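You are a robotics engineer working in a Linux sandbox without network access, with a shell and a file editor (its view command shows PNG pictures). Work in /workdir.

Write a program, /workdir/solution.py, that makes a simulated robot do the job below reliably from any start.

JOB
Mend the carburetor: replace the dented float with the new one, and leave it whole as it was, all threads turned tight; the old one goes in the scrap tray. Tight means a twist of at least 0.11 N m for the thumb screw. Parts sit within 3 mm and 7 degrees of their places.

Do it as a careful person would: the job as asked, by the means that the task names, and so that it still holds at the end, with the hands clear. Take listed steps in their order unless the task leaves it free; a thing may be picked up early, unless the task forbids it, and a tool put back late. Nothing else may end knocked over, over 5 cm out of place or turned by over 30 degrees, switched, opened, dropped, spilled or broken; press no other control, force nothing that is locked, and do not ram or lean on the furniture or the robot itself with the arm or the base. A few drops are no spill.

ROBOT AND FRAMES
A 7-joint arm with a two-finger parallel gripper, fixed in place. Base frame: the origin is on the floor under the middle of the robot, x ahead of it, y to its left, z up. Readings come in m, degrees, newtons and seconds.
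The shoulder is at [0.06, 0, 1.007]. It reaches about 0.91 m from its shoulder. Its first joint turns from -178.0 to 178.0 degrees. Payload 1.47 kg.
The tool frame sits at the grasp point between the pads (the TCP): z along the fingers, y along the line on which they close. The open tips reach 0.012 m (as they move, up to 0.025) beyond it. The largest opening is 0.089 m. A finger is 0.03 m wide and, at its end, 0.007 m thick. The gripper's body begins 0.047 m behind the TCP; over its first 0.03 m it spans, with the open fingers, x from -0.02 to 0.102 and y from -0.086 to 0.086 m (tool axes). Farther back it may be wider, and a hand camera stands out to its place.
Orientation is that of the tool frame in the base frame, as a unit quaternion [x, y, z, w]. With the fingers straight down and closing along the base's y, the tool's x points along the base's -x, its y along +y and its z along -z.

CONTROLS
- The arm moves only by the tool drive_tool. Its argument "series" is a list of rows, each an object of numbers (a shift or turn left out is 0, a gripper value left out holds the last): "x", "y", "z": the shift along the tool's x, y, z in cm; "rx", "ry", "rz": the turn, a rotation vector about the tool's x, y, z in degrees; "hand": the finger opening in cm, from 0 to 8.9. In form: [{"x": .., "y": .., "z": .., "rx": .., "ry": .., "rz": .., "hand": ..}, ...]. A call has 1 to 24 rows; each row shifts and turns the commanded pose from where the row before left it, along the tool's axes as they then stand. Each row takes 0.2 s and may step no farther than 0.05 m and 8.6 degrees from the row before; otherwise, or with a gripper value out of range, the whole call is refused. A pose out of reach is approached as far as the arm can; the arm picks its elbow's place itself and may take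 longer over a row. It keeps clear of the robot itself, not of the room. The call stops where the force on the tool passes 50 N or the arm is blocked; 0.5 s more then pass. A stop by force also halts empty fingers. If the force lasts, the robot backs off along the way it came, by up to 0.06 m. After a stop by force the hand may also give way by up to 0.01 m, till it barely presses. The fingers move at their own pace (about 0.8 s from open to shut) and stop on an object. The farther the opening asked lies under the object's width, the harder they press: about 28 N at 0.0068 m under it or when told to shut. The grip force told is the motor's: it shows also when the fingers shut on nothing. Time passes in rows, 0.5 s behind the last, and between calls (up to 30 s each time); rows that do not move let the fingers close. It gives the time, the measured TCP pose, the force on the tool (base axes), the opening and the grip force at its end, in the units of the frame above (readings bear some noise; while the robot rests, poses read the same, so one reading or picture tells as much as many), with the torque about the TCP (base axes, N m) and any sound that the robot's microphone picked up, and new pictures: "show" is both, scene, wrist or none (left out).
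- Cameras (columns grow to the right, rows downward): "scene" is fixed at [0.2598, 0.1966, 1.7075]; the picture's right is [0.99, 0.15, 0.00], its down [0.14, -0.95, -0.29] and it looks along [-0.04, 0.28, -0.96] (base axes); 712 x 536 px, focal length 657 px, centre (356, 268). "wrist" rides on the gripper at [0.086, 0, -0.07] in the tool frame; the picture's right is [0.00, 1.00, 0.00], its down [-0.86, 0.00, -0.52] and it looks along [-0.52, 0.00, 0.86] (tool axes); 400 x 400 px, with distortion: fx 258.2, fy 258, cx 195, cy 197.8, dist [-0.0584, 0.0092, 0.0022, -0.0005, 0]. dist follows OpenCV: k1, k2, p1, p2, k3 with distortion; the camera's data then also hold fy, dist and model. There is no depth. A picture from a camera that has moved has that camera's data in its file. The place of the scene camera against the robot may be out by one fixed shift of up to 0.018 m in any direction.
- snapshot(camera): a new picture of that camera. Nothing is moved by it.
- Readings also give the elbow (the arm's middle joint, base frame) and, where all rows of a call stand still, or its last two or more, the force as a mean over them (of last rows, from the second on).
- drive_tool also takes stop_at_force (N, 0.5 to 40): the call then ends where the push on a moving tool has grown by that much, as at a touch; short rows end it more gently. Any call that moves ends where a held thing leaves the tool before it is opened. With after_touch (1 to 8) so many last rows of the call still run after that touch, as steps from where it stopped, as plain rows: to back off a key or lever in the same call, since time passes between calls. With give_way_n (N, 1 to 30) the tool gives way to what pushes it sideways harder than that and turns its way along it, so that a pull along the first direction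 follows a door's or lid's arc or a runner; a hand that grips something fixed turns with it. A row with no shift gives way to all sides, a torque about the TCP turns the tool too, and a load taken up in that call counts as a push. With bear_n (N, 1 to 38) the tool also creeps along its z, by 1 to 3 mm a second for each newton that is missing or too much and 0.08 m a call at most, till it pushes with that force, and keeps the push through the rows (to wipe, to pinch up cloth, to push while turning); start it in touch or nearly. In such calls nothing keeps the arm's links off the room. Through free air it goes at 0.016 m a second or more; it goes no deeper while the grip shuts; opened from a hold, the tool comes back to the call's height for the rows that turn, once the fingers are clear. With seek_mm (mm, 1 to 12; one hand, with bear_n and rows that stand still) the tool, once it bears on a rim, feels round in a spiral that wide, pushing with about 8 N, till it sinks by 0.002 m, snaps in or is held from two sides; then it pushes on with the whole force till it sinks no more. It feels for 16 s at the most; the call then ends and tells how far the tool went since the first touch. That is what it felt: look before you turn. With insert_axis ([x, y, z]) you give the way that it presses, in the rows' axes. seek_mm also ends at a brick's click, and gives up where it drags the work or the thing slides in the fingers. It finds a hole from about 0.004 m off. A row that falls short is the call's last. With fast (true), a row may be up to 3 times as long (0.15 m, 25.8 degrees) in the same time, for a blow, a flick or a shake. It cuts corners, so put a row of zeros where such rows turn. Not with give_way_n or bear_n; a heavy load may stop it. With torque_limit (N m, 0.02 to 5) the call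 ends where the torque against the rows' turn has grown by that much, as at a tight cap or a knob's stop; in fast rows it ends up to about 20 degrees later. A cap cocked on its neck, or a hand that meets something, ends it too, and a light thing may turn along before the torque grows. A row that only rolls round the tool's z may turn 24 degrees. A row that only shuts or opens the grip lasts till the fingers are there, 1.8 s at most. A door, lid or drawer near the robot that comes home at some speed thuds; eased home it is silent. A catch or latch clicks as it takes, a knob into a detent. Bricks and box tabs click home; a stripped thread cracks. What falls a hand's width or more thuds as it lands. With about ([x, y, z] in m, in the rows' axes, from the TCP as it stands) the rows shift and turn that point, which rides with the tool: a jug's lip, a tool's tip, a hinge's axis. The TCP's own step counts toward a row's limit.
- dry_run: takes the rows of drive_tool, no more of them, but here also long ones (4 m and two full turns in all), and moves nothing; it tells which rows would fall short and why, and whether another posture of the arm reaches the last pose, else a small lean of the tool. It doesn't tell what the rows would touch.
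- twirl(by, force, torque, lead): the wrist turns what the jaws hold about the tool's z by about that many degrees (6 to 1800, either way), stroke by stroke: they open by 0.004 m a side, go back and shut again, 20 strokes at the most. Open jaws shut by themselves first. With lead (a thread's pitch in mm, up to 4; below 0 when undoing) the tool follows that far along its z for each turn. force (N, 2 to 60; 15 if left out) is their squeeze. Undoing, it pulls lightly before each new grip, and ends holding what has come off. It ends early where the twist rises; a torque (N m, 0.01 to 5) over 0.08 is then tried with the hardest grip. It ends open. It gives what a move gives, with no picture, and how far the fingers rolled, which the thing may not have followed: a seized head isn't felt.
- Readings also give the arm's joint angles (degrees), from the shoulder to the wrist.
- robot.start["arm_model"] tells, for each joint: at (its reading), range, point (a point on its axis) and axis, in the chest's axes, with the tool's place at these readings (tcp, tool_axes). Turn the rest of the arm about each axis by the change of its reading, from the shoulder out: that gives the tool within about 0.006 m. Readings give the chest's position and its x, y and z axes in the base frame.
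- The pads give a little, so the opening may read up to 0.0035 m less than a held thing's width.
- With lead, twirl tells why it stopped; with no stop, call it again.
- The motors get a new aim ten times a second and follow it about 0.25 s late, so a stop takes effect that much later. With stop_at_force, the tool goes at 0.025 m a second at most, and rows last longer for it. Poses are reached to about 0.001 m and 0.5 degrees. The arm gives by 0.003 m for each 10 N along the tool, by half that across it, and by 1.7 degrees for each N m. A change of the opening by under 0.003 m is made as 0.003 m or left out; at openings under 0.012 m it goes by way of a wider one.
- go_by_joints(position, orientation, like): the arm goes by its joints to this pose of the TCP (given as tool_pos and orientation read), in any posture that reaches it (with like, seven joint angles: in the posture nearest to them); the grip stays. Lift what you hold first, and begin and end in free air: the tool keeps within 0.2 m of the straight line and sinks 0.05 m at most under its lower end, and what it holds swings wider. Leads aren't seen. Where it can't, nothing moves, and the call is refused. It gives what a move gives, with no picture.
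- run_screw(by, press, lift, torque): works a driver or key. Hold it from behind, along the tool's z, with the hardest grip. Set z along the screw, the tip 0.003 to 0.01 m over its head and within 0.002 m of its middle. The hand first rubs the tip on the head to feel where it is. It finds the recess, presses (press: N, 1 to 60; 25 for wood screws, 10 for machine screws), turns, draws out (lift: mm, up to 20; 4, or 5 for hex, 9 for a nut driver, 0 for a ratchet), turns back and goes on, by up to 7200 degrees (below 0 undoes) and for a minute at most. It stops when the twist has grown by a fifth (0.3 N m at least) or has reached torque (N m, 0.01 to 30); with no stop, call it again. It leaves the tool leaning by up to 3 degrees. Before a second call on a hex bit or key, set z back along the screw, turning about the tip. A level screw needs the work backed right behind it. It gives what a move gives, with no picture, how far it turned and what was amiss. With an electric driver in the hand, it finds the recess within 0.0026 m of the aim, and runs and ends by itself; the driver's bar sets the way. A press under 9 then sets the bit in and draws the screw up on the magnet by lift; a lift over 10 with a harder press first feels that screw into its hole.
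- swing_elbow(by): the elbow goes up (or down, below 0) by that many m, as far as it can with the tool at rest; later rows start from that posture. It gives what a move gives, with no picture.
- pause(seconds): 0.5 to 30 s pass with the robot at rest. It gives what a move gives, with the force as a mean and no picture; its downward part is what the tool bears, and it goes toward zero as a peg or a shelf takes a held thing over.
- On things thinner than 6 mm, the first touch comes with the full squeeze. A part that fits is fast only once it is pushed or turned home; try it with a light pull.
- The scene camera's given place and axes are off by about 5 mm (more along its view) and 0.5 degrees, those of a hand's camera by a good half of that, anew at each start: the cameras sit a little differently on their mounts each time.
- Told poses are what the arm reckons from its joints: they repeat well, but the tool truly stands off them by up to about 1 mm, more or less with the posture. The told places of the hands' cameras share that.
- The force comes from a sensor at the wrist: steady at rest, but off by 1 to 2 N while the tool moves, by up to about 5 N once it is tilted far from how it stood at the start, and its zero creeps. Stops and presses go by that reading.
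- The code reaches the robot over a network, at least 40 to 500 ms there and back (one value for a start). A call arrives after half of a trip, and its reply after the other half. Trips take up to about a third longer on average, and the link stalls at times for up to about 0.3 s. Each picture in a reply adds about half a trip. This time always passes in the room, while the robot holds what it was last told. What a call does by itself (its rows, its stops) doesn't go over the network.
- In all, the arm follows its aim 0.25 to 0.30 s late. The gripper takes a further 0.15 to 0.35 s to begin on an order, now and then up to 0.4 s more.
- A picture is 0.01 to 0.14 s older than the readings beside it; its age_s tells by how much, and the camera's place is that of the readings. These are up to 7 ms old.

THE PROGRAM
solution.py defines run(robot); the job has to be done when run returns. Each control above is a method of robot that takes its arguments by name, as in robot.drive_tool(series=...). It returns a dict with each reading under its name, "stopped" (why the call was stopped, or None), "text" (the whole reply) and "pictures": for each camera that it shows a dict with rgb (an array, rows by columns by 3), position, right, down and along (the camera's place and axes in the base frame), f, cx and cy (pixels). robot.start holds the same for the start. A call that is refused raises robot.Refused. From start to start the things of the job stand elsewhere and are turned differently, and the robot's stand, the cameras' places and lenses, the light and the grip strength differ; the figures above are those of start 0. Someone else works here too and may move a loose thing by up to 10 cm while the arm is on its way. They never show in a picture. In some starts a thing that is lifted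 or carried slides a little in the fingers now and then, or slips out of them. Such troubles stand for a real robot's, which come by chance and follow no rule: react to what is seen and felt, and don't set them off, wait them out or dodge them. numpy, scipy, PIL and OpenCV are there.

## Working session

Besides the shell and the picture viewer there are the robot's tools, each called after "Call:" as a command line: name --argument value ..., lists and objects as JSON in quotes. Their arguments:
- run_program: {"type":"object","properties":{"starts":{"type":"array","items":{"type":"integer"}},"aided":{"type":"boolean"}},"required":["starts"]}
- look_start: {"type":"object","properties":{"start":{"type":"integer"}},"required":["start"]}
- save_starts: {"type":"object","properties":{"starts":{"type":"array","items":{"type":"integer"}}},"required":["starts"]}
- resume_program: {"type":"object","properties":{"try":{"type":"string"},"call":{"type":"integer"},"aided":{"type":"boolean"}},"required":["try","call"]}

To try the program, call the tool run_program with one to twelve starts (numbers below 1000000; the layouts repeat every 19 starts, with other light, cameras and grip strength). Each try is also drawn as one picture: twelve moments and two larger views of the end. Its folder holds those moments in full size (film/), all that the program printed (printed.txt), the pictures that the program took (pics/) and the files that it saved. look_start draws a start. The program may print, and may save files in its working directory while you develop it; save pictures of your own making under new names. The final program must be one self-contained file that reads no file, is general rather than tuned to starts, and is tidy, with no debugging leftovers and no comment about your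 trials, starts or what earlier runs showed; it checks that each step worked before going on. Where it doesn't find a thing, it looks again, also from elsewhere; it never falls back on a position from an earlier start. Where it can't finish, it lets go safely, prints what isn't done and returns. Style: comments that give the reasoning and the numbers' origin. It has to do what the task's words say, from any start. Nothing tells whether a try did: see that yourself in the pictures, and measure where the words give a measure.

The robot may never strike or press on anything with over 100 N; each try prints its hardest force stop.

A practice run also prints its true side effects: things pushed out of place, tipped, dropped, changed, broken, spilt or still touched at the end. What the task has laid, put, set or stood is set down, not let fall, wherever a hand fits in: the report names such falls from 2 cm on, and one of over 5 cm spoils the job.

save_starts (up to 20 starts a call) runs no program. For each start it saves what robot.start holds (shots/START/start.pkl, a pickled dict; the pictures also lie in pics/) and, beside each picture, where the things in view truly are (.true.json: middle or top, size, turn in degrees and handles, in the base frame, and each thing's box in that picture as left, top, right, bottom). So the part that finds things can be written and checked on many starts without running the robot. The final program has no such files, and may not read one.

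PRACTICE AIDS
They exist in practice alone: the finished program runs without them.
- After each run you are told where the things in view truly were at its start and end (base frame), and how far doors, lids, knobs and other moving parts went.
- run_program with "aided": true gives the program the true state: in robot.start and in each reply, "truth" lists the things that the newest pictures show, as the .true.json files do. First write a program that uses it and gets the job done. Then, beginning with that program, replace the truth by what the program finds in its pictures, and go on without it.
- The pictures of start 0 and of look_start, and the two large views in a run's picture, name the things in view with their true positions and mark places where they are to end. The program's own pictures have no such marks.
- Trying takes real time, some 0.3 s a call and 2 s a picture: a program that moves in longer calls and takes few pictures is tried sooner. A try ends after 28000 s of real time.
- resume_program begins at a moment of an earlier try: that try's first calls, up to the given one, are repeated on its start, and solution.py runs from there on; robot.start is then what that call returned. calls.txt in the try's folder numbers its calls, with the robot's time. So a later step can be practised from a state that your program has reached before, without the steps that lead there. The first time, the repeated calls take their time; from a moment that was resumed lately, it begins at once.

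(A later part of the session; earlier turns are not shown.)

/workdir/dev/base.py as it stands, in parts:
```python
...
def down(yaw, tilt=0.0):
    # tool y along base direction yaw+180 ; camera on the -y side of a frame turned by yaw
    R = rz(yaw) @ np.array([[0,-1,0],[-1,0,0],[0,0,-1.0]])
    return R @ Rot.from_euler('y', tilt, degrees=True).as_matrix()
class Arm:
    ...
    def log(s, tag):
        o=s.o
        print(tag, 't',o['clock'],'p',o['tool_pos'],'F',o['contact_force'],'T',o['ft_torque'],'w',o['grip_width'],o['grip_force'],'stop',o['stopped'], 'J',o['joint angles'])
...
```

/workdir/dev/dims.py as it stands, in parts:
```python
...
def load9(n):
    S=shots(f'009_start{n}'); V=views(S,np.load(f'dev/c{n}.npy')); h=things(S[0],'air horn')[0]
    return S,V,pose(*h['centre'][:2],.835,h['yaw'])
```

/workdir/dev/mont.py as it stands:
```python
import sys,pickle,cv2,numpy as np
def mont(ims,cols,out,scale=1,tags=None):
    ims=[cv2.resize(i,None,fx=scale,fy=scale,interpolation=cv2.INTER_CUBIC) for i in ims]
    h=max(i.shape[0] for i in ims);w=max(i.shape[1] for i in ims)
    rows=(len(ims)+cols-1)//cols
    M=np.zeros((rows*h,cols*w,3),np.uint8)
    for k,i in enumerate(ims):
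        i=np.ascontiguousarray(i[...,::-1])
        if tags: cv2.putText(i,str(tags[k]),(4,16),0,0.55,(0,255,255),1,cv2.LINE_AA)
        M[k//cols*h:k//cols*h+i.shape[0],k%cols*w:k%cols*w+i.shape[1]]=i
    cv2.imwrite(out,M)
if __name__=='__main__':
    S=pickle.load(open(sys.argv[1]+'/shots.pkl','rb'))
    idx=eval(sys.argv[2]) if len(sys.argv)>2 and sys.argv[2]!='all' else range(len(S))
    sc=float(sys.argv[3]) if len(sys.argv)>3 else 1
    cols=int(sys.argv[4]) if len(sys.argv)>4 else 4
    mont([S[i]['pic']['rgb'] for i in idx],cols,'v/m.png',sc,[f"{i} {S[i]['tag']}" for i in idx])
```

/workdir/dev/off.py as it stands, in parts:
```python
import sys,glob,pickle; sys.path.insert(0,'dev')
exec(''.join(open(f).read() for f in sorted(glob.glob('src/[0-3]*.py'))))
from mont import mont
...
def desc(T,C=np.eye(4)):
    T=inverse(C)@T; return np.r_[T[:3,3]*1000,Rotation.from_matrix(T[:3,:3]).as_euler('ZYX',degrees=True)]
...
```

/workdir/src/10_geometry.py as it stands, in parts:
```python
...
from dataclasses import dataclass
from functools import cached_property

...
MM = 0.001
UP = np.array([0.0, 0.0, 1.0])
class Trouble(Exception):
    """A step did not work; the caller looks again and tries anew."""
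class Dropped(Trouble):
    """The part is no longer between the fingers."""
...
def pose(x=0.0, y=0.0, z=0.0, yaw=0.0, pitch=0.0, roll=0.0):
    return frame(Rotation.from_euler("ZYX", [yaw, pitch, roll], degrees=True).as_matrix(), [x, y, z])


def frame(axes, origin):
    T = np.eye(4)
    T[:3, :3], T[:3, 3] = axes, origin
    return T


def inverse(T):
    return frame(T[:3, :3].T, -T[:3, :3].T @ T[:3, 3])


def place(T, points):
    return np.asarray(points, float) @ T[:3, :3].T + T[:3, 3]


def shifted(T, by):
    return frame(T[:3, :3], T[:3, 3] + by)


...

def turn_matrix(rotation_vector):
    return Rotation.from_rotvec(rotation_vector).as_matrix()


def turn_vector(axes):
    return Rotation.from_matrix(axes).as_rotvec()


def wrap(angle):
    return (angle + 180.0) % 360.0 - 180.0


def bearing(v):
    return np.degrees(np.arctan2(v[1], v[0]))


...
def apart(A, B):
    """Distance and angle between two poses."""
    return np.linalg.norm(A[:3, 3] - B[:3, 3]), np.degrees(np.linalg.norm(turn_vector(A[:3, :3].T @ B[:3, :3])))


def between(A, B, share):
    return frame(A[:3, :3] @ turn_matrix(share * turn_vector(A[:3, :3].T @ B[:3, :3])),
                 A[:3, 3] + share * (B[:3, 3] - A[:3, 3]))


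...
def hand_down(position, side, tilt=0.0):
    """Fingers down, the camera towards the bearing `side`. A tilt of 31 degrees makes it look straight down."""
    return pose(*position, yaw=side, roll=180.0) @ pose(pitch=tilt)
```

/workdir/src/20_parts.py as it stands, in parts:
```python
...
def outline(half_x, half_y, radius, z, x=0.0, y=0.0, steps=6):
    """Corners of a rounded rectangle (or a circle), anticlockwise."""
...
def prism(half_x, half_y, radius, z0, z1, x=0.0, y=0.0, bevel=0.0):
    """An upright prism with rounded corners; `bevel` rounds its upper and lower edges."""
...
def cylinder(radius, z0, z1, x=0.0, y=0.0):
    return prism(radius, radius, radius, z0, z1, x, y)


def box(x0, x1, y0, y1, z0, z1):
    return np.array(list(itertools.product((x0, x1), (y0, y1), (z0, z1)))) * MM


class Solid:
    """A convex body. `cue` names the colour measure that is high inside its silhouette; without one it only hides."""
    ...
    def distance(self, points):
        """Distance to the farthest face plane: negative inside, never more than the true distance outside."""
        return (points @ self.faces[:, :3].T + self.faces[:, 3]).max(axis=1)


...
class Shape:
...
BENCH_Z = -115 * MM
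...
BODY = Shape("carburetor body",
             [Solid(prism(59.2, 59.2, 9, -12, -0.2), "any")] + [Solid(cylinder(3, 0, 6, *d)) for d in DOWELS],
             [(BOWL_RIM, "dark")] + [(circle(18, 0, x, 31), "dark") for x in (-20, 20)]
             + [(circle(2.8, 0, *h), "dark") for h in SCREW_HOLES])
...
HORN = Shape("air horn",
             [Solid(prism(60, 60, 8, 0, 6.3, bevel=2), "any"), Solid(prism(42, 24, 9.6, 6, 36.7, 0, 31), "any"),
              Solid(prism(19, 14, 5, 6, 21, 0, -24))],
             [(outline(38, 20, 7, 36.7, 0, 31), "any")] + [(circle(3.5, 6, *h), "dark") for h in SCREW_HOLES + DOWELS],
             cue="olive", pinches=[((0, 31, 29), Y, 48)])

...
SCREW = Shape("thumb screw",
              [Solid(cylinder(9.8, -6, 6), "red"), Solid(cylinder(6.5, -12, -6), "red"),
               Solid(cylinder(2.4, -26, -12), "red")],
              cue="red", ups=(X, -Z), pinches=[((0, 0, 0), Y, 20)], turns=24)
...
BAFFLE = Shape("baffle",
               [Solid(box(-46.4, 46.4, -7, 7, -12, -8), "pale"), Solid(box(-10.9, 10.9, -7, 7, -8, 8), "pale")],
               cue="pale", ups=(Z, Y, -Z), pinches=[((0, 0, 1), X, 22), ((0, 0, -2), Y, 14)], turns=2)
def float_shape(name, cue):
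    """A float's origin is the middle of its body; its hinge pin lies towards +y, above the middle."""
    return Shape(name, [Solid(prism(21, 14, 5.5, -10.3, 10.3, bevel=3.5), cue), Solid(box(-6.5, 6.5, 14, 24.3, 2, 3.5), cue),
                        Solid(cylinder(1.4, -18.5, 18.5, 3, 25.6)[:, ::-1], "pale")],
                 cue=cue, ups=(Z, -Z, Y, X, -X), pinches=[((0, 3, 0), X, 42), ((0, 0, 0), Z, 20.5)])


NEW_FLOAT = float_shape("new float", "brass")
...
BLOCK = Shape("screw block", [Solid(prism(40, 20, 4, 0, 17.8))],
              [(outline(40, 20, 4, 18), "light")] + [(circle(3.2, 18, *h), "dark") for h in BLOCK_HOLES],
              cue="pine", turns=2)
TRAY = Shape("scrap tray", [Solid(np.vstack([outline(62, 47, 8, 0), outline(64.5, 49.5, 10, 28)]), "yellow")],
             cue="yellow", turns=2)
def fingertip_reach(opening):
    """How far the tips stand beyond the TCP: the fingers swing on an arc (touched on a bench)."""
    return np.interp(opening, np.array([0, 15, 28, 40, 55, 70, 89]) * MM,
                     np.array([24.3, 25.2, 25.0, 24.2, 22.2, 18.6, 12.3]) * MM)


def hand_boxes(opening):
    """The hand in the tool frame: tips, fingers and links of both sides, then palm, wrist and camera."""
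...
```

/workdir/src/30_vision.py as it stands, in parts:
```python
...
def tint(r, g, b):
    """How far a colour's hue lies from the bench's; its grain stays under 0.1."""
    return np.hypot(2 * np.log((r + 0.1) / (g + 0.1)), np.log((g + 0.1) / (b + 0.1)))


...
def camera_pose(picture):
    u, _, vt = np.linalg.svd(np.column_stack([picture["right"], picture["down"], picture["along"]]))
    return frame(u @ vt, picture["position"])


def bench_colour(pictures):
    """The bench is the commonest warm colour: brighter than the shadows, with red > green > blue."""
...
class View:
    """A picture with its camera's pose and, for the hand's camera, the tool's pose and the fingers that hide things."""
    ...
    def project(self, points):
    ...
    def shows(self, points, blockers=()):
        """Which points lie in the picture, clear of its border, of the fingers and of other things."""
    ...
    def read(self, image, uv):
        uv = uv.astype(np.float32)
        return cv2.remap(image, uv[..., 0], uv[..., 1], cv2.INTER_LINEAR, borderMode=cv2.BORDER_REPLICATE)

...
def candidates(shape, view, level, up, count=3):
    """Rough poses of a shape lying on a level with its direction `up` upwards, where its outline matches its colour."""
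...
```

View /workdir/v/m.png

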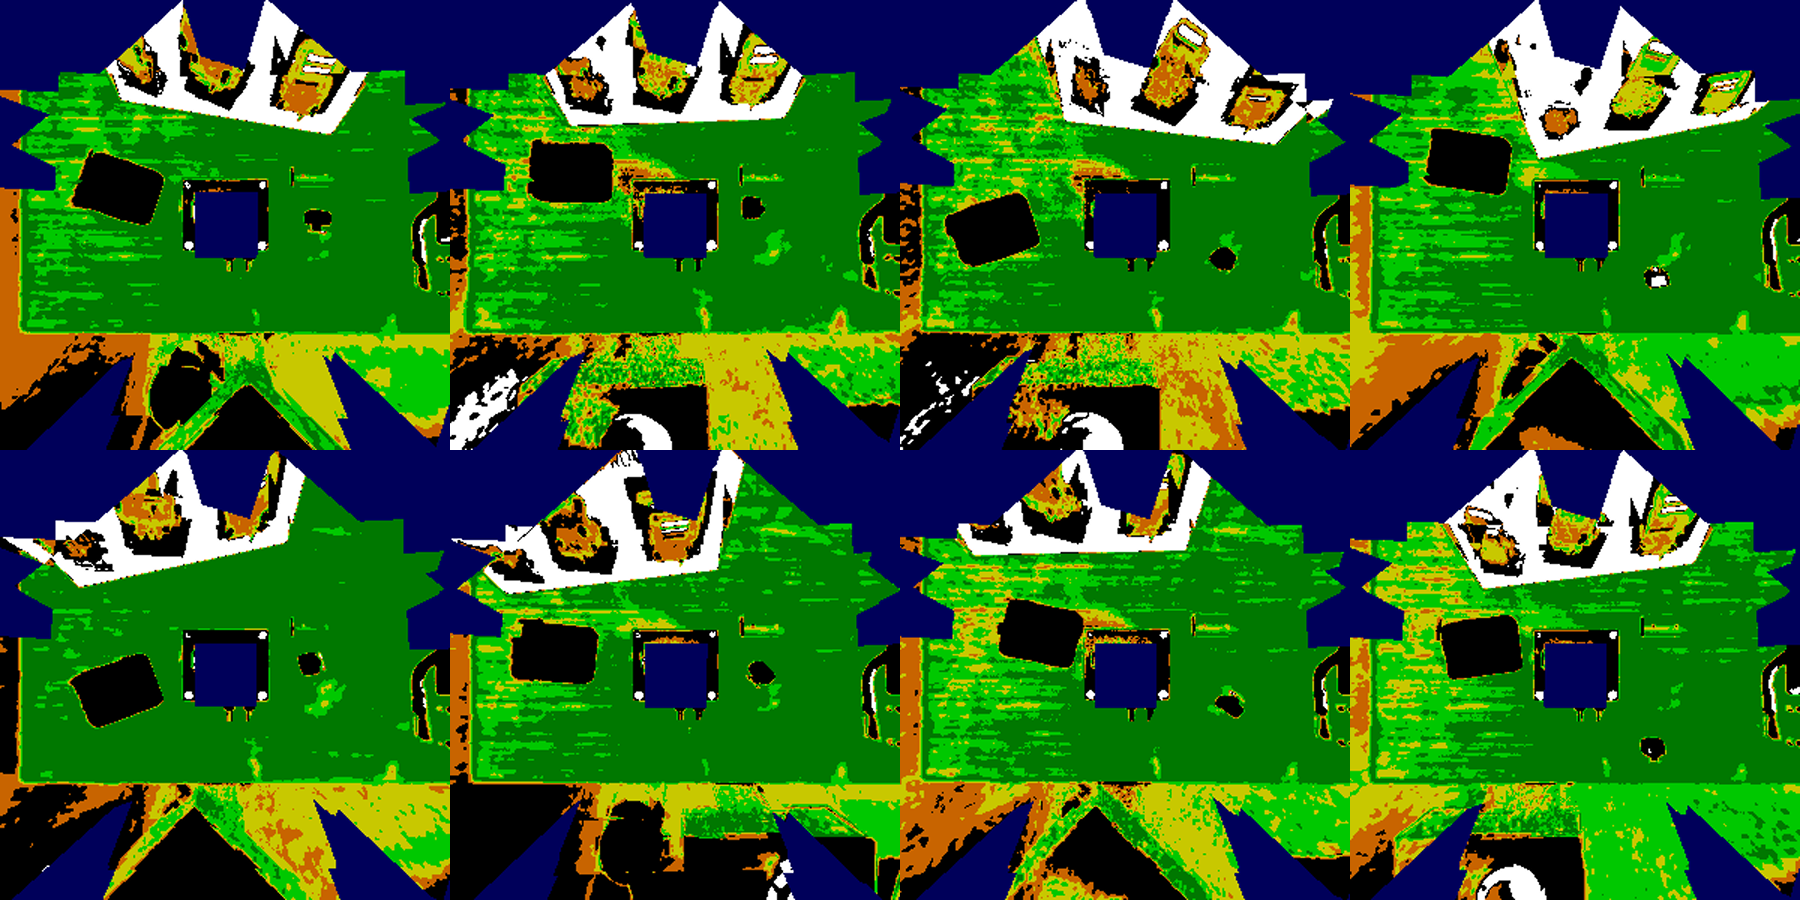

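```bash
cd /workdir && cat > src/40_arm.py <<'EOF'
# --------------------------------------------------------------------------
# The arm
# --------------------------------------------------------------------------

# The hand camera in the tool frame, from the robot's data sheet.
CAMERA_AT, CAMERA_LOOKS = np.array([0.086, 0.0, -0.07]), np.array([-0.517, 0.0, 0.856])
WIDE_OPEN = 0.088
# The last joint ends 175 degrees to either side of "camera away from the robot"; this leaves it a reserve.
MAX_TWIST = 155.0


def camera_side(tool):
    """The bearing towards which the camera stands; taken from the closing line, so that a tilt does not change it."""
    return bearing(tool[:3, 1]) + 90.0


def looking_at(point, side, tilt, distance):
    """The tool pose that has a point in the middle of the hand camera's picture."""
    tool = hand_down(point, side, tilt)
    return shifted(tool, -tool[:3, :3] @ (CAMERA_AT + distance * CAMERA_LOOKS))


class Arm:
    """Moves the tool to poses in the base frame, and takes pictures."""

    def __init__(self, robot):
        self.robot, start = robot, robot.start
        self.shoulder = start["chest position"] + np.array(start["arm_model"]["point"][0]) @ start["chest axes"]
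        self.wood, self.correction = {}, np.eye(4)
        self.held_width = None
        self.note(start)

    def note(self, reply, aim=None):
        """Takes in a reply. `aim` is the commanded pose, from which the next rows count."""
        self.reply, self.opening = reply, reply["grip_width"]
        self.tool = frame(Rotation.from_quat(reply["orientation"]).as_matrix(), reply["tool_pos"])
        # Each move ends about 0.5 mm off its aim, at random. Counting from the measured pose would add that error
        # to the next move's, so the measurement only nudges the reckoned aim.
        self.aim = self.tool if aim is None or reply["stopped"] else between(aim, self.tool, 0.25)
        # The pads give by up to 3.5 mm; an opening far below that means that they hold nothing.
        if self.held_width and ("left the tool" in (reply["stopped"] or "") or self.opening < self.held_width - 6 * MM):
            self.held_width = None
            raise Dropped("it slipped out of the fingers")

    def azimuth(self, point):
        return bearing(point - self.shoulder)

    def twist(self, tool):
        """How far the camera is turned from the side facing away from the robot: about the last joint's angle."""
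        return wrap(camera_side(tool) - self.azimuth(tool[:3, 3]))

    def path(self, start, goal, step=0.04):
        """Poses along a straight line, at most 8 degrees apart, turning the way that spares the last joint."""
        swing = (self.twist(goal) - self.twist(start)
                 + wrap(self.azimuth(goal[:3, 3]) - self.azimuth(start[:3, 3])))
        unswung = frame(pose(yaw=-swing)[:3, :3] @ goal[:3, :3], goal[:3, 3])
        length, angle = apart(start, unswung)
        count = int(max(length / step, (abs(swing) + angle) / 8.0)) + 1
        poses = [(between(start, unswung, k / count), swing * k / count) for k in range(1, count + 1)]
        return [frame(pose(yaw=yaw)[:3, :3] @ T[:3, :3], T[:3, 3]) for T, yaw in poses]

    def rows(self, poses):
        steps = [inverse(a) @ b for a, b in zip([self.aim] + poses, poses)]
        return [dict(zip(("x", "y", "z", "rx", "ry", "rz"),
                         np.r_[100 * step[:3, 3], np.degrees(turn_vector(step[:3, :3]))].tolist())) for step in steps]

    def follow(self, poses, opening=None, **options):
        """Drives through the poses, a row for each. Returns whether a touch (stop_at_force) ended the move."""
        for first in range(0, len(poses), 24):
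            part = poses[first:first + 24]
            rows = self.rows(part)
            if opening is not None:
                rows[0]["hand"] = float(100 * opening)
            self.note(self.robot.drive_tool(series=rows, **options), part[-1])
            if "as much as was asked" in (self.reply["stopped"] or ""):
                return True
            # A row that falls short ends the call without a word, so the arrival is checked.
            length, angle = apart(self.tool, part[-1])
            if self.reply["stopped"] or length > 6 * MM or angle > 3:
                self.aim = self.tool
                raise Trouble("the arm did not arrive: " + (self.reply["stopped"] or "out of reach"))
        return False

    def move(self, goal, step=0.04, opening=None):
        self.follow(self.path(self.aim, goal, step), opening)

    def feel(self, goal, force=4.0, creep=0.0):
        """Moves at 20 mm/s, the last `creep` metres at 6 mm/s, and stops at a touch; returns whether there was one.

        A stop comes 0.25 s late and the arm gives 0.3 mm per newton, so these speeds add about 17 and 5 N."""
        length = apart(self.aim, goal)[0]
        slow_from = between(self.aim, goal, 1 - min(creep / (length + 1e-9), 1.0))
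        poses = self.path(self.aim, slow_from, 4 * MM) if length > creep else []
        poses += self.path(slow_from, goal, 1.2 * MM) if creep else []
        return self.follow(poses, stop_at_force=force)

    def open(self, opening):
        self.held_width = None
        if abs(opening - self.opening) > 2 * MM:
            self.note(self.robot.drive_tool(series=[{"hand": float(100 * opening)}]), self.aim)

    def shut(self):
        self.note(self.robot.drive_tool(series=[{"hand": 0.0}]), self.aim)

    def unfold(self, goal):
        """Goes by the joints into the plain posture: elbow up, the arm in one plane, the last joint mid-range."""
        like = [self.azimuth(goal[:3, 3]), -10.0, 0.0, 90.0, 0.0, 95.0, -self.twist(goal)]
        self.note(self.robot.go_by_joints(position=goal[:3, 3].tolist(), like=np.array(like).tolist(),
                                          orientation=Rotation.from_matrix(goal[:3, :3]).as_quat().tolist()))

    def picture(self, camera="wrist"):
        return self.robot.snapshot(camera=camera)["pictures"][camera]

    def view_of(self, picture, camera="wrist", tool=None):
        wood = self.wood[camera] if camera in self.wood else bench_colour([picture])
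        if camera == "scene":
            return View(picture, wood, camera_pose(picture))
        return View(picture, wood, camera_pose(picture) @ self.correction, self.tool if tool is None else tool,
                    self.opening)

    def look(self, camera="wrist"):
        return self.view_of(self.picture(camera), camera)
EOF
cat > src/50_room.py <<'EOF'
# --------------------------------------------------------------------------
# Room for the hand
# --------------------------------------------------------------------------

class Thing:
    """A shape, the pose in which it was last seen, and whether it is believed to be there still."""

    def __init__(self, shape, T=None):
        self.shape, self.pose, self.known = shape, T, T is not None
        self.threaded = False

    def solids(self):
        return [Solid(place(self.pose, solid.points)) for solid in self.shape.solids]


def surface(corners, spacing):
    """Points on the faces of a box."""
    low, high = corners.min(axis=0), corners.max(axis=0)
    grid = np.array(np.meshgrid(*[np.linspace(a, b, int((b - a) / spacing) + 2) for a, b in zip(low, high)]))
    points = grid.reshape(3, -1).T
    return points[(np.isclose(points, low) | np.isclose(points, high)).any(axis=1)]


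@lru_cache(maxsize=None)
def hand_points(millimetres, fingers_only=False):
    """Points on the hand at an opening. Its upper parts, whose sizes are less well known, are taken 6 mm larger."""
    points = []
    for k, corners in enumerate(hand_boxes(millimetres * MM)):
        if k in (0, 1, 4, 5):
            points.append(surface(corners, 3.5 * MM))
        elif not fingers_only:
            grown = corners + 6 * MM * np.sign(corners - corners.mean(axis=0)) * (1, 1, k >= 8)
            points.append(surface(grown, 8 * MM))
    return np.vstack(points)


# A grip is the tool's pose in the part's frame, the part's width there, and how much it is disliked.
Grip = namedtuple("Grip", "tool width cost")


@lru_cache(maxsize=None)
def grips(shape):
    """All ways to pinch a shape, 15 degrees apart, in which the fingers meet it with their pads alone."""
    found = []
    for (middle, line, width), sign, angle in itertools.product(shape.pinches, (1, -1), range(0, 360, 15)):
        closing = sign * line
        along = turn_matrix(np.radians(angle) * closing) @ np.roll(line, 1)
        axes = np.column_stack([np.cross(closing, along), closing, along])
        fingers = np.vstack([hand_points(int(width) + gap, True) for gap in (3, 12)])
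        # The tips reach `depth` mm past the pinch's middle, which lies `aside` mm off the pads' middle.
        for depth, aside in itertools.product((8, 5), (0, -3, 3, -8, 8)):
            tool = frame(axes, np.array(middle) * MM - axes @ (aside * MM, 0, fingertip_reach(width * MM) - depth * MM))
            points = place(tool, fingers)
            if min(solid.distance(points).min() for solid in shape.solids) > 0.5 * MM:
                found.append(Grip(tool, width * MM, 2.0 * (8 - depth) + 3.0 * abs(aside)))
    return found


class Bench:
    """A map of the bench around the carburetor, in the carburetor's frame: what is bare, and how high things stand."""

    HALF, CELL = 0.5, 1 * MM
    # What the carburetor has below its top face: base plate with bolts, throttle lever, fuel inlet.
    FITTINGS = [box(-85, 85, -36, 92, -115, -100), box(-88, -59, 12, 52, -115, -40), box(10, 30, -92, -59, -115, -10)]

    def __init__(self, carburetor, views):
        self.frame, self.z = carburetor, carburetor[2, 3] + BENCH_Z
        self.local = inverse(carburetor)
        size = int(2 * self.HALF / self.CELL)

        # The bench's colour on a 4 mm grid: the median over the views that show each place.
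        steps = (np.arange(size // 4) * 4 + 2) * self.CELL - self.HALF
        x, y = np.meshgrid(steps, steps)
        ground = place(carburetor, np.dstack([x, y, np.full_like(x, BENCH_Z)]))
        colours = []
        for view in views:
            hidden = ~view.shows(ground.reshape(-1, 3), [self.body()]).reshape(x.shape)
            colours.append(np.ma.array(view.read(cv2.blur(view.channels, (3, 3)), view.project(ground)),
                                       mask=np.dstack([hidden] * 3)))
        colour = np.ma.median(np.ma.array(colours), axis=0)
        r, g, b = np.moveaxis(colour.filled(0.0), 2, 0)

        # The floor has nearly the bench's hue, so the front edge is taken as the longest straight step in front.
        profile = np.ma.median(np.ma.log(colour[:, np.abs(steps) < 0.25] + 0.1), axis=1)
        step = np.ma.abs(profile[2:] - profile[:-2]).sum(axis=1).filled(0.0) * (steps[1:-1] < -0.1)
        front = steps[1:-1][step > 0.5 * step.max()].max()
        bare = (tint(r, g, b) < 0.3) & (g > 0.2) & (y > front + 0.01)
        bare = cv2.morphologyEx(bare.astype(np.uint8), cv2.MORPH_CLOSE, np.ones((3, 3)))
        self.bare = cv2.resize(bare, (size, size), interpolation=cv2.INTER_NEAREST)

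        self.fixed = np.full((size, size), self.z, np.float32)
        # A large white patch behind the carburetor is the leaflet on its stand, 0.27 m tall. It leans away, so all
        # of it is behind its foot.
        paper = ((b > 1.35 * r) & (g > 0.9) & (y > 0.1)).astype(np.uint8)
        for contour in cv2.findContours(paper, cv2.RETR_EXTERNAL, cv2.CHAIN_APPROX_SIMPLE)[0]:
            if cv2.contourArea(contour) * (4 * self.CELL) ** 2 > 0.003:
                self.stamp(self.fixed, at_height_all(ground[contour[:, 0, 1], contour[:, 0, 0]], self.z + 0.27), 10)
        for corners in self.FITTINGS + [BODY.solids[0].points]:
            self.stamp(self.fixed, place(carburetor, corners), 3)
        for dowel in BODY.solids[1:]:
            self.stamp(self.fixed, place(carburetor, dowel.points), 1)
        # The bowl's floor is 30.5 mm down.
        cv2.fillPoly(self.fixed, [self.cells(place(carburetor, box(-40, 40, -51.7, 0, 0, 0)[[0, 2, 6, 4]]))],
                     float(carburetor[2, 3] - 30.5 * MM))
        self.heights = self.fixed

    def body(self):
        """The carburetor's bulk below the bowl's floor and around it, as far as it hides the bench."""
        return Solid(place(self.frame, box(-59, 59, -59, 59, -45, 0)))

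    def cells(self, points):
        cells = np.round((place(self.local, points)[:, :2] + self.HALF) / self.CELL)
        return np.clip(cells, 0, 2 * self.HALF / self.CELL - 1).astype(np.int32)

    def stamp(self, heights, points, margin):
        """Raises the map to the points' top over their outline, widened by `margin` cells."""
        mask, hull = np.zeros(heights.shape, np.uint8), cv2.convexHull(self.cells(points))
        cv2.fillConvexPoly(mask, hull, 1)
        cv2.polylines(mask, [hull], True, 1, 2 * margin)
        np.maximum(heights, points[:, 2].max(), out=heights, where=mask > 0)

    def furnish(self, things):
        self.heights = self.fixed.copy()
        for thing in things:
            if thing.shape is TRAY:
                rim = place(thing.pose, outline(63, 48, 9, 28))
                self.stamp(self.heights, at_height_all(rim, self.z + TRAY_FLOOR), 0)
                for ends in zip(rim, np.roll(rim, 1, axis=0)):
                    self.stamp(self.heights, np.array(ends), 5)
            else:
                for solid in thing.shape.solids:
                    self.stamp(self.heights, place(thing.pose, solid.points), 2)

    def clearance(self, points):
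        """How far the points could be lowered before one meets something; below 0 they are in something."""
        column, row = self.cells(points).T
        return (points[:, 2] - self.heights[row, column]).min()

    def free_spots(self, half_size, count=6):
        """Bare places for a thing, best first: with room for the hand around it, but not far from the carburetor."""
        free = (self.bare > 0) & (self.heights < self.z + 1 * MM)
        room = cv2.distanceTransform(np.pad(free, 1).astype(np.uint8), cv2.DIST_C, 3)[1:-1:5, 1:-1:5] * self.CELL
        x, y = np.meshgrid(*[np.arange(len(room)) * 5 * self.CELL - self.HALF] * 2)
        # Up to 45 mm of room all round is worth having: an open finger needs that much. The arm's links pass
        # over what lies behind the carburetor, and the leaflet stands there, so the front is preferred.
        cost = np.hypot(x, y) + 0.3 * np.maximum(y, 0) - 4 * np.minimum(room - half_size, 0.045)
        cost[(room < half_size + 6 * MM) | (np.abs(x) > 0.33)] = np.inf
        spots = []
        while len(spots) < count and np.isfinite(cost.min()):
            at = np.unravel_index(cost.argmin(), cost.shape)
            spots.append(place(self.frame, (x[at], y[at], BENCH_Z)))
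            cost[np.hypot(x - x[at], y - y[at]) < 0.05] = np.inf
        return spots
EOF
python3 - <<'EOF'
s=open('/workdir/src/10_geometry.py').read()
s=s.replace("from functools import cached_property","from functools import cached_property, lru_cache")
s=s.replace('''def turn_matrix(''','''def at_height_all(points, z):
    return np.c_[points[:, :2], np.full(len(points), z)]


def turn_matrix(''')
open('/workdir/src/10_geometry.py','w').write(s)
s=open('/workdir/src/20_parts.py').read()
s=s.replace('TRAY = Shape(','TRAY_FLOOR = 4 * MM\nTRAY = Shape(').replace("pinches=[((0, 31, 29), Y, 48)]","pinches=[((0, 31, 24.5), Y, 48)]").replace("box(-6.5, 6.5, 14, 24.3, 2, 3.5)","box(-7, 7, 14, 24.3, 2, 3.4)").replace("cylinder(1.4, -18.5, 18.5, 3, 25.6)","cylinder(1.3, -18.3, 18.3, 2.7, 25.6)").replace("prism(21, 14, 5.5, -10.3, 10.3, bevel=3.5)","prism(20.8, 13.8, 5, -10.3, 10.3, bevel=3.6)")
open('/workdir/src/20_parts.py','w').write(s)
EOF
sed -i 's/src\/\[0-3\]/src\/[0-8]/' dev/off.py
cat > dev/t6.py <<'EOF'
exec(open('dev/dims.py').read())
ims=[]
for sh in (HORN,SCREW,BAFFLE,NEW_FLOAT):
    t=time.time(); print(sh.name,len(grips(sh)),time.time()-t,[ (desc(g.tool)[:3].round(1).tolist(),g.cost) for g in grips(sh) if g.tool[2,2]<-.999][:10])
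print(len(hand_points(50)))
for n in (19,20,23,25,26,29,32,34):
    S,V,C=load9(n); t=time.time()
    B=Bench(C,V[:9]); t1=time.time()
    th=[Thing(sh,max([fit(sh,T,V[:1]) for T in candidates(sh,V[0],.72,UP)],key=lambda f:f.support*f.seen).pose) for sh in (BLOCK,TRAY,NEW_FLOAT)]
    t2=time.time(); B.furnish(th); t3=time.time(); sp=B.free_spots(.06); print(n,t1-t,t3-t2,time.time()-t3)
    im=np.dstack([np.clip((B.heights-.72)*2000+(B.heights>.721)*60,0,255),B.bare*90,B.bare*0]).astype(np.uint8)
    for k,p in enumerate(sp):
        c=B.cells(p[None])[0]; cv2.rectangle(im,tuple(c-60),tuple(c+60),(255,255,255) if k==0 else (0,120,255),3)
    ims.append(im[::-1].copy())
mont(ims,4,'v/m.png',.45)
EOF
python3 dev/t6.py
```

```text
air horn 76 0.7191448211669922 [([-0.0, 31.0, 39.6], 0.0), ([-3.0, 31.0, 39.6], 9.0), ([3.0, 31.0, 39.6], 9.0), ([-8.0, 31.0, 39.6], 24.0), ([8.0, 31.0, 39.6], 24.0), ([-0.0, 31.0, 42.6], 6.0), ([-3.0, 31.0, 42.6], 15.0), ([3.0, 31.0, 42.6], 15.0), ([-8.0, 31.0, 42.6], 30.0), ([8.0, 31.0, 42.6], 30.0)]
thumb screw 480 0.20276522636413574 [([-0.0, 0.0, 17.1], 0.0), ([-3.0, 0.0, 17.1], 9.0), ([3.0, 0.0, 17.1], 9.0), ([-8.0, 0.0, 17.1], 24.0), ([8.0, 0.0, 17.1], 24.0), ([-0.0, 0.0, 20.1], 6.0), ([-3.0, 0.0, 20.1], 15.0), ([3.0, 0.0, 20.1], 15.0), ([-8.0, 0.0, 20.1], 30.0), ([8.0, 0.0, 20.1], 30.0)]
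baffle 544 0.20112347602844238 [([0.0, 0.0, 18.1], 0.0), ([0.0, 3.0, 18.1], 9.0), ([0.0, -3.0, 18.1], 9.0), ([0.0, 8.0, 18.1], 24.0), ([0.0, -8.0, 18.1], 24.0), ([0.0, 0.0, 21.1], 6.0), ([0.0, 3.0, 21.1], 15.0), ([0.0, -3.0, 21.1], 15.0), ([0.0, 8.0, 21.1], 30.0), ([0.0, -8.0, 21.1], 30.0)]
new float 960 0.9758932590484619 [([0.0, 3.0, 15.9], 0.0), ([0.0, 6.0, 15.9], 9.0), ([0.0, 0.0, 15.9], 9.0), ([0.0, 11.0, 15.9], 24.0), ([0.0, -5.0, 15.9], 24.0), ([0.0, 3.0, 18.9], 6.0), ([0.0, 6.0, 18.9], 15.0), ([0.0, 0.0, 18.9], 15.0), ([0.0, 11.0, 18.9], 30.0), ([0.0, -5.0, 18.9], 30.0)]
4736
19 0.7427730560302734 0.03152036666870117 0.00579524040222168
20 0.7517118453979492 0.035564422607421875 0.005585432052612305
23 0.7396595478057861 0.031458139419555664 0.005724668502807617
25 0.7771568298339844 0.032413482666015625 0.005471229553222656
26 0.7281615734100342 0.032469987869262695 0.0060350894927978516
29 0.7496345043182373 0.033648014068603516 0.008365869522094727
32 0.8162746429443359 0.03369331359863281 0.005742311477661133
34 0.808617353439331 0.032480716705322266 0.0055065155029296875
```

View /workdir/v/m.png

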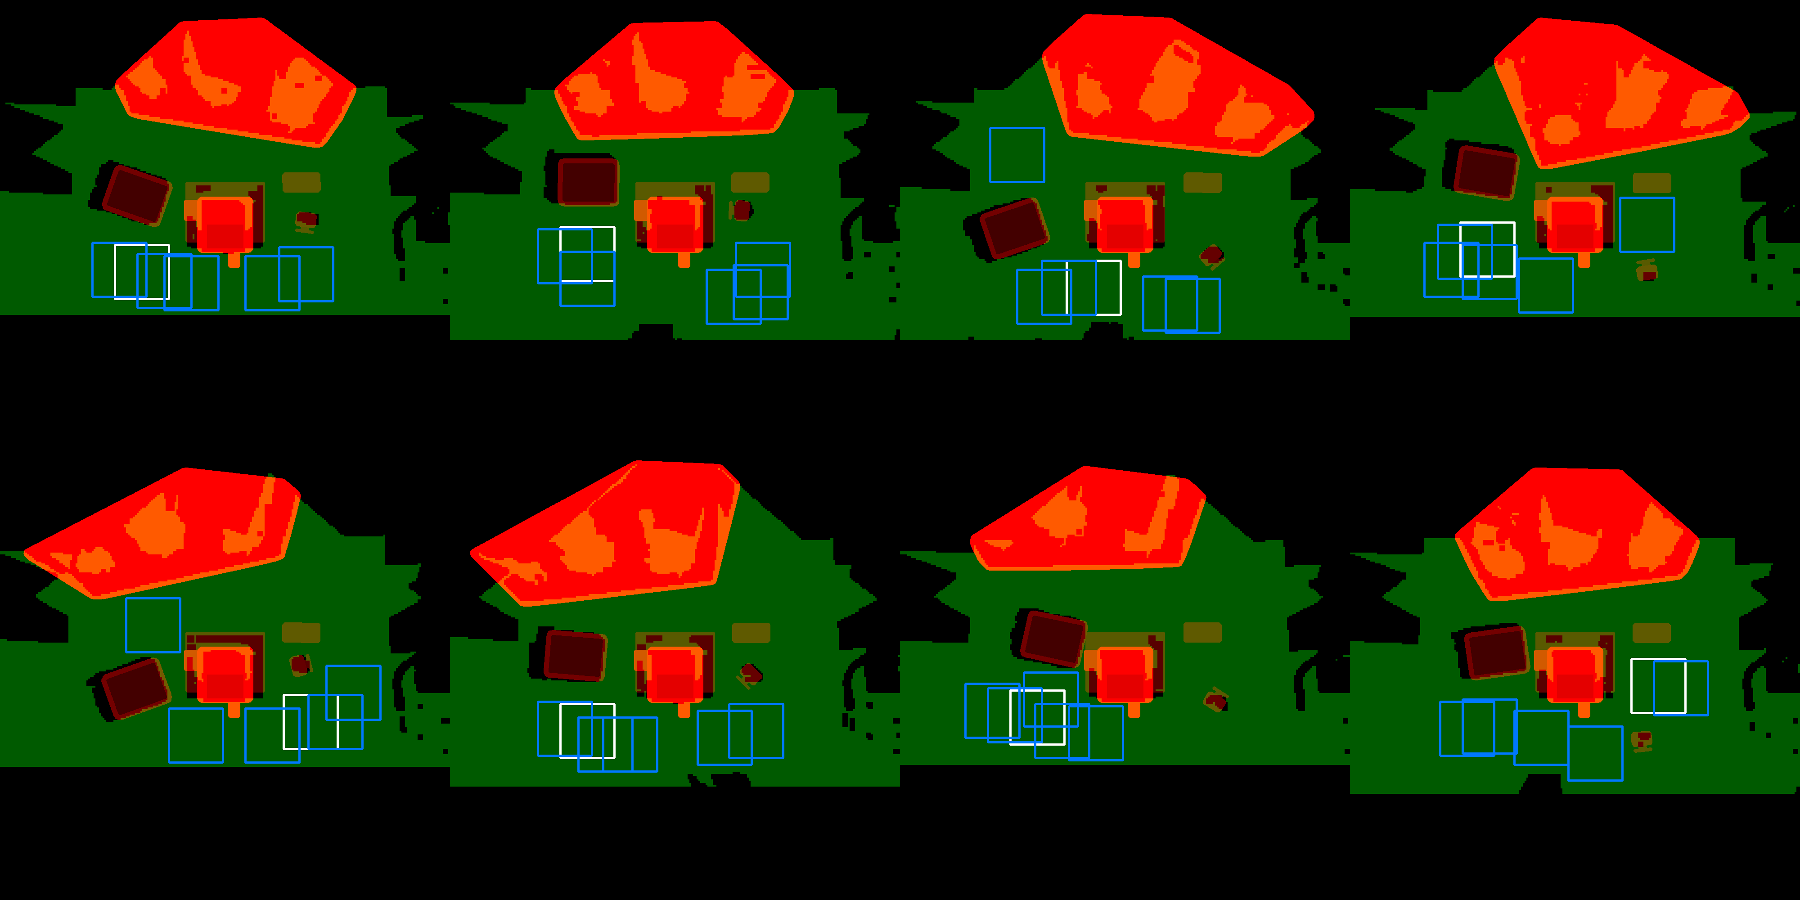

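```bash
cd /workdir && cat > dev/t7.py <<'EOF'
exec(open('dev/dims.py').read())
for n in (19,20,22,23,24,25,26,29,32,33,34,35):
    S,V,C=load9(n)
    steps=np.arange(-498,500,4)*MM; x,y=np.meshgrid(steps,steps); ground=place(C,np.dstack([x,y,np.full_like(x,BENCH_Z)]))
    cs=[np.ma.array(v.read(cv2.blur(v.channels,(3,3)),v.project(ground)),mask=np.dstack([~v.shows(ground.reshape(-1,3)).reshape(x.shape)]*3)) for v in V[:9]]
    col=np.ma.log(np.ma.median(np.ma.array(cs),0)[:,np.abs(steps)<.25]+.1)
    st=np.ma.median(np.ma.abs(col[2:]-col[:-2]).sum(2),1).filled(0); s=steps[1:-1]
    hue=col[...,0]-col[...,1]; sh=np.ma.median(hue[3:]-hue[:-3],1).filled(0); s2=steps[1:-2]
    k=(s>-.204)&(s<-.1); e=(s>-.23)&(s<=-.204); k2=(s2>-.2)&(s2<-.1); e2=(s2>-.23)&(s2<=-.2); o2=(s2<-.23)
    print(n,'inside %.2f edge %.2f at %.3f beyond %.2f'%(st[k].max(),st[e].max(),s[e][st[e].argmax()],st[s<-.23].max()),'| hue inside %.3f edge %.3f beyond %.3f'%(sh[k2].max(),sh[e2].max(),sh[o2].max()))
EOF
python3 dev/t7.py
```

```text
19 inside 0.23 edge 0.78 at -0.214 beyond 0.29 | hue inside 0.020 edge 0.056 beyond 0.008
20 inside 0.22 edge 0.67 at -0.214 beyond 0.62 | hue inside 0.016 edge 0.062 beyond 0.058
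22 inside 0.24 edge 0.75 at -0.214 beyond 0.16 | hue inside 0.017 edge 0.057 beyond 0.008
23 inside 0.24 edge 0.77 at -0.214 beyond 0.57 | hue inside 0.013 edge 0.071 beyond 0.057
24 inside 0.22 edge 0.60 at -0.214 beyond 0.91 | hue inside 0.010 edge 0.062 beyond 0.062
25 inside 0.26 edge 0.69 at -0.214 beyond 0.35 | hue inside 0.020 edge 0.053 beyond 0.007
26 inside 0.25 edge 0.85 at -0.214 beyond 0.12 | hue inside 0.017 edge 0.055 beyond 0.005
29 inside 0.25 edge 0.49 at -0.214 beyond 0.78 | hue inside 0.014 edge 0.085 beyond 0.019
32 inside 0.26 edge 0.80 at -0.214 beyond 0.18 | hue inside 0.012 edge 0.061 beyond 0.012
33 inside 0.24 edge 0.60 at -0.214 beyond 0.25 | hue inside 0.018 edge 0.044 beyond 0.003
34 inside 0.24 edge 0.99 at -0.214 beyond 0.70 | hue inside 0.019 edge 0.055 beyond 0.036
35 inside 0.23 edge 0.60 at -0.214 beyond 1.19 | hue inside 0.010 edge 0.070 beyond 0.091
```

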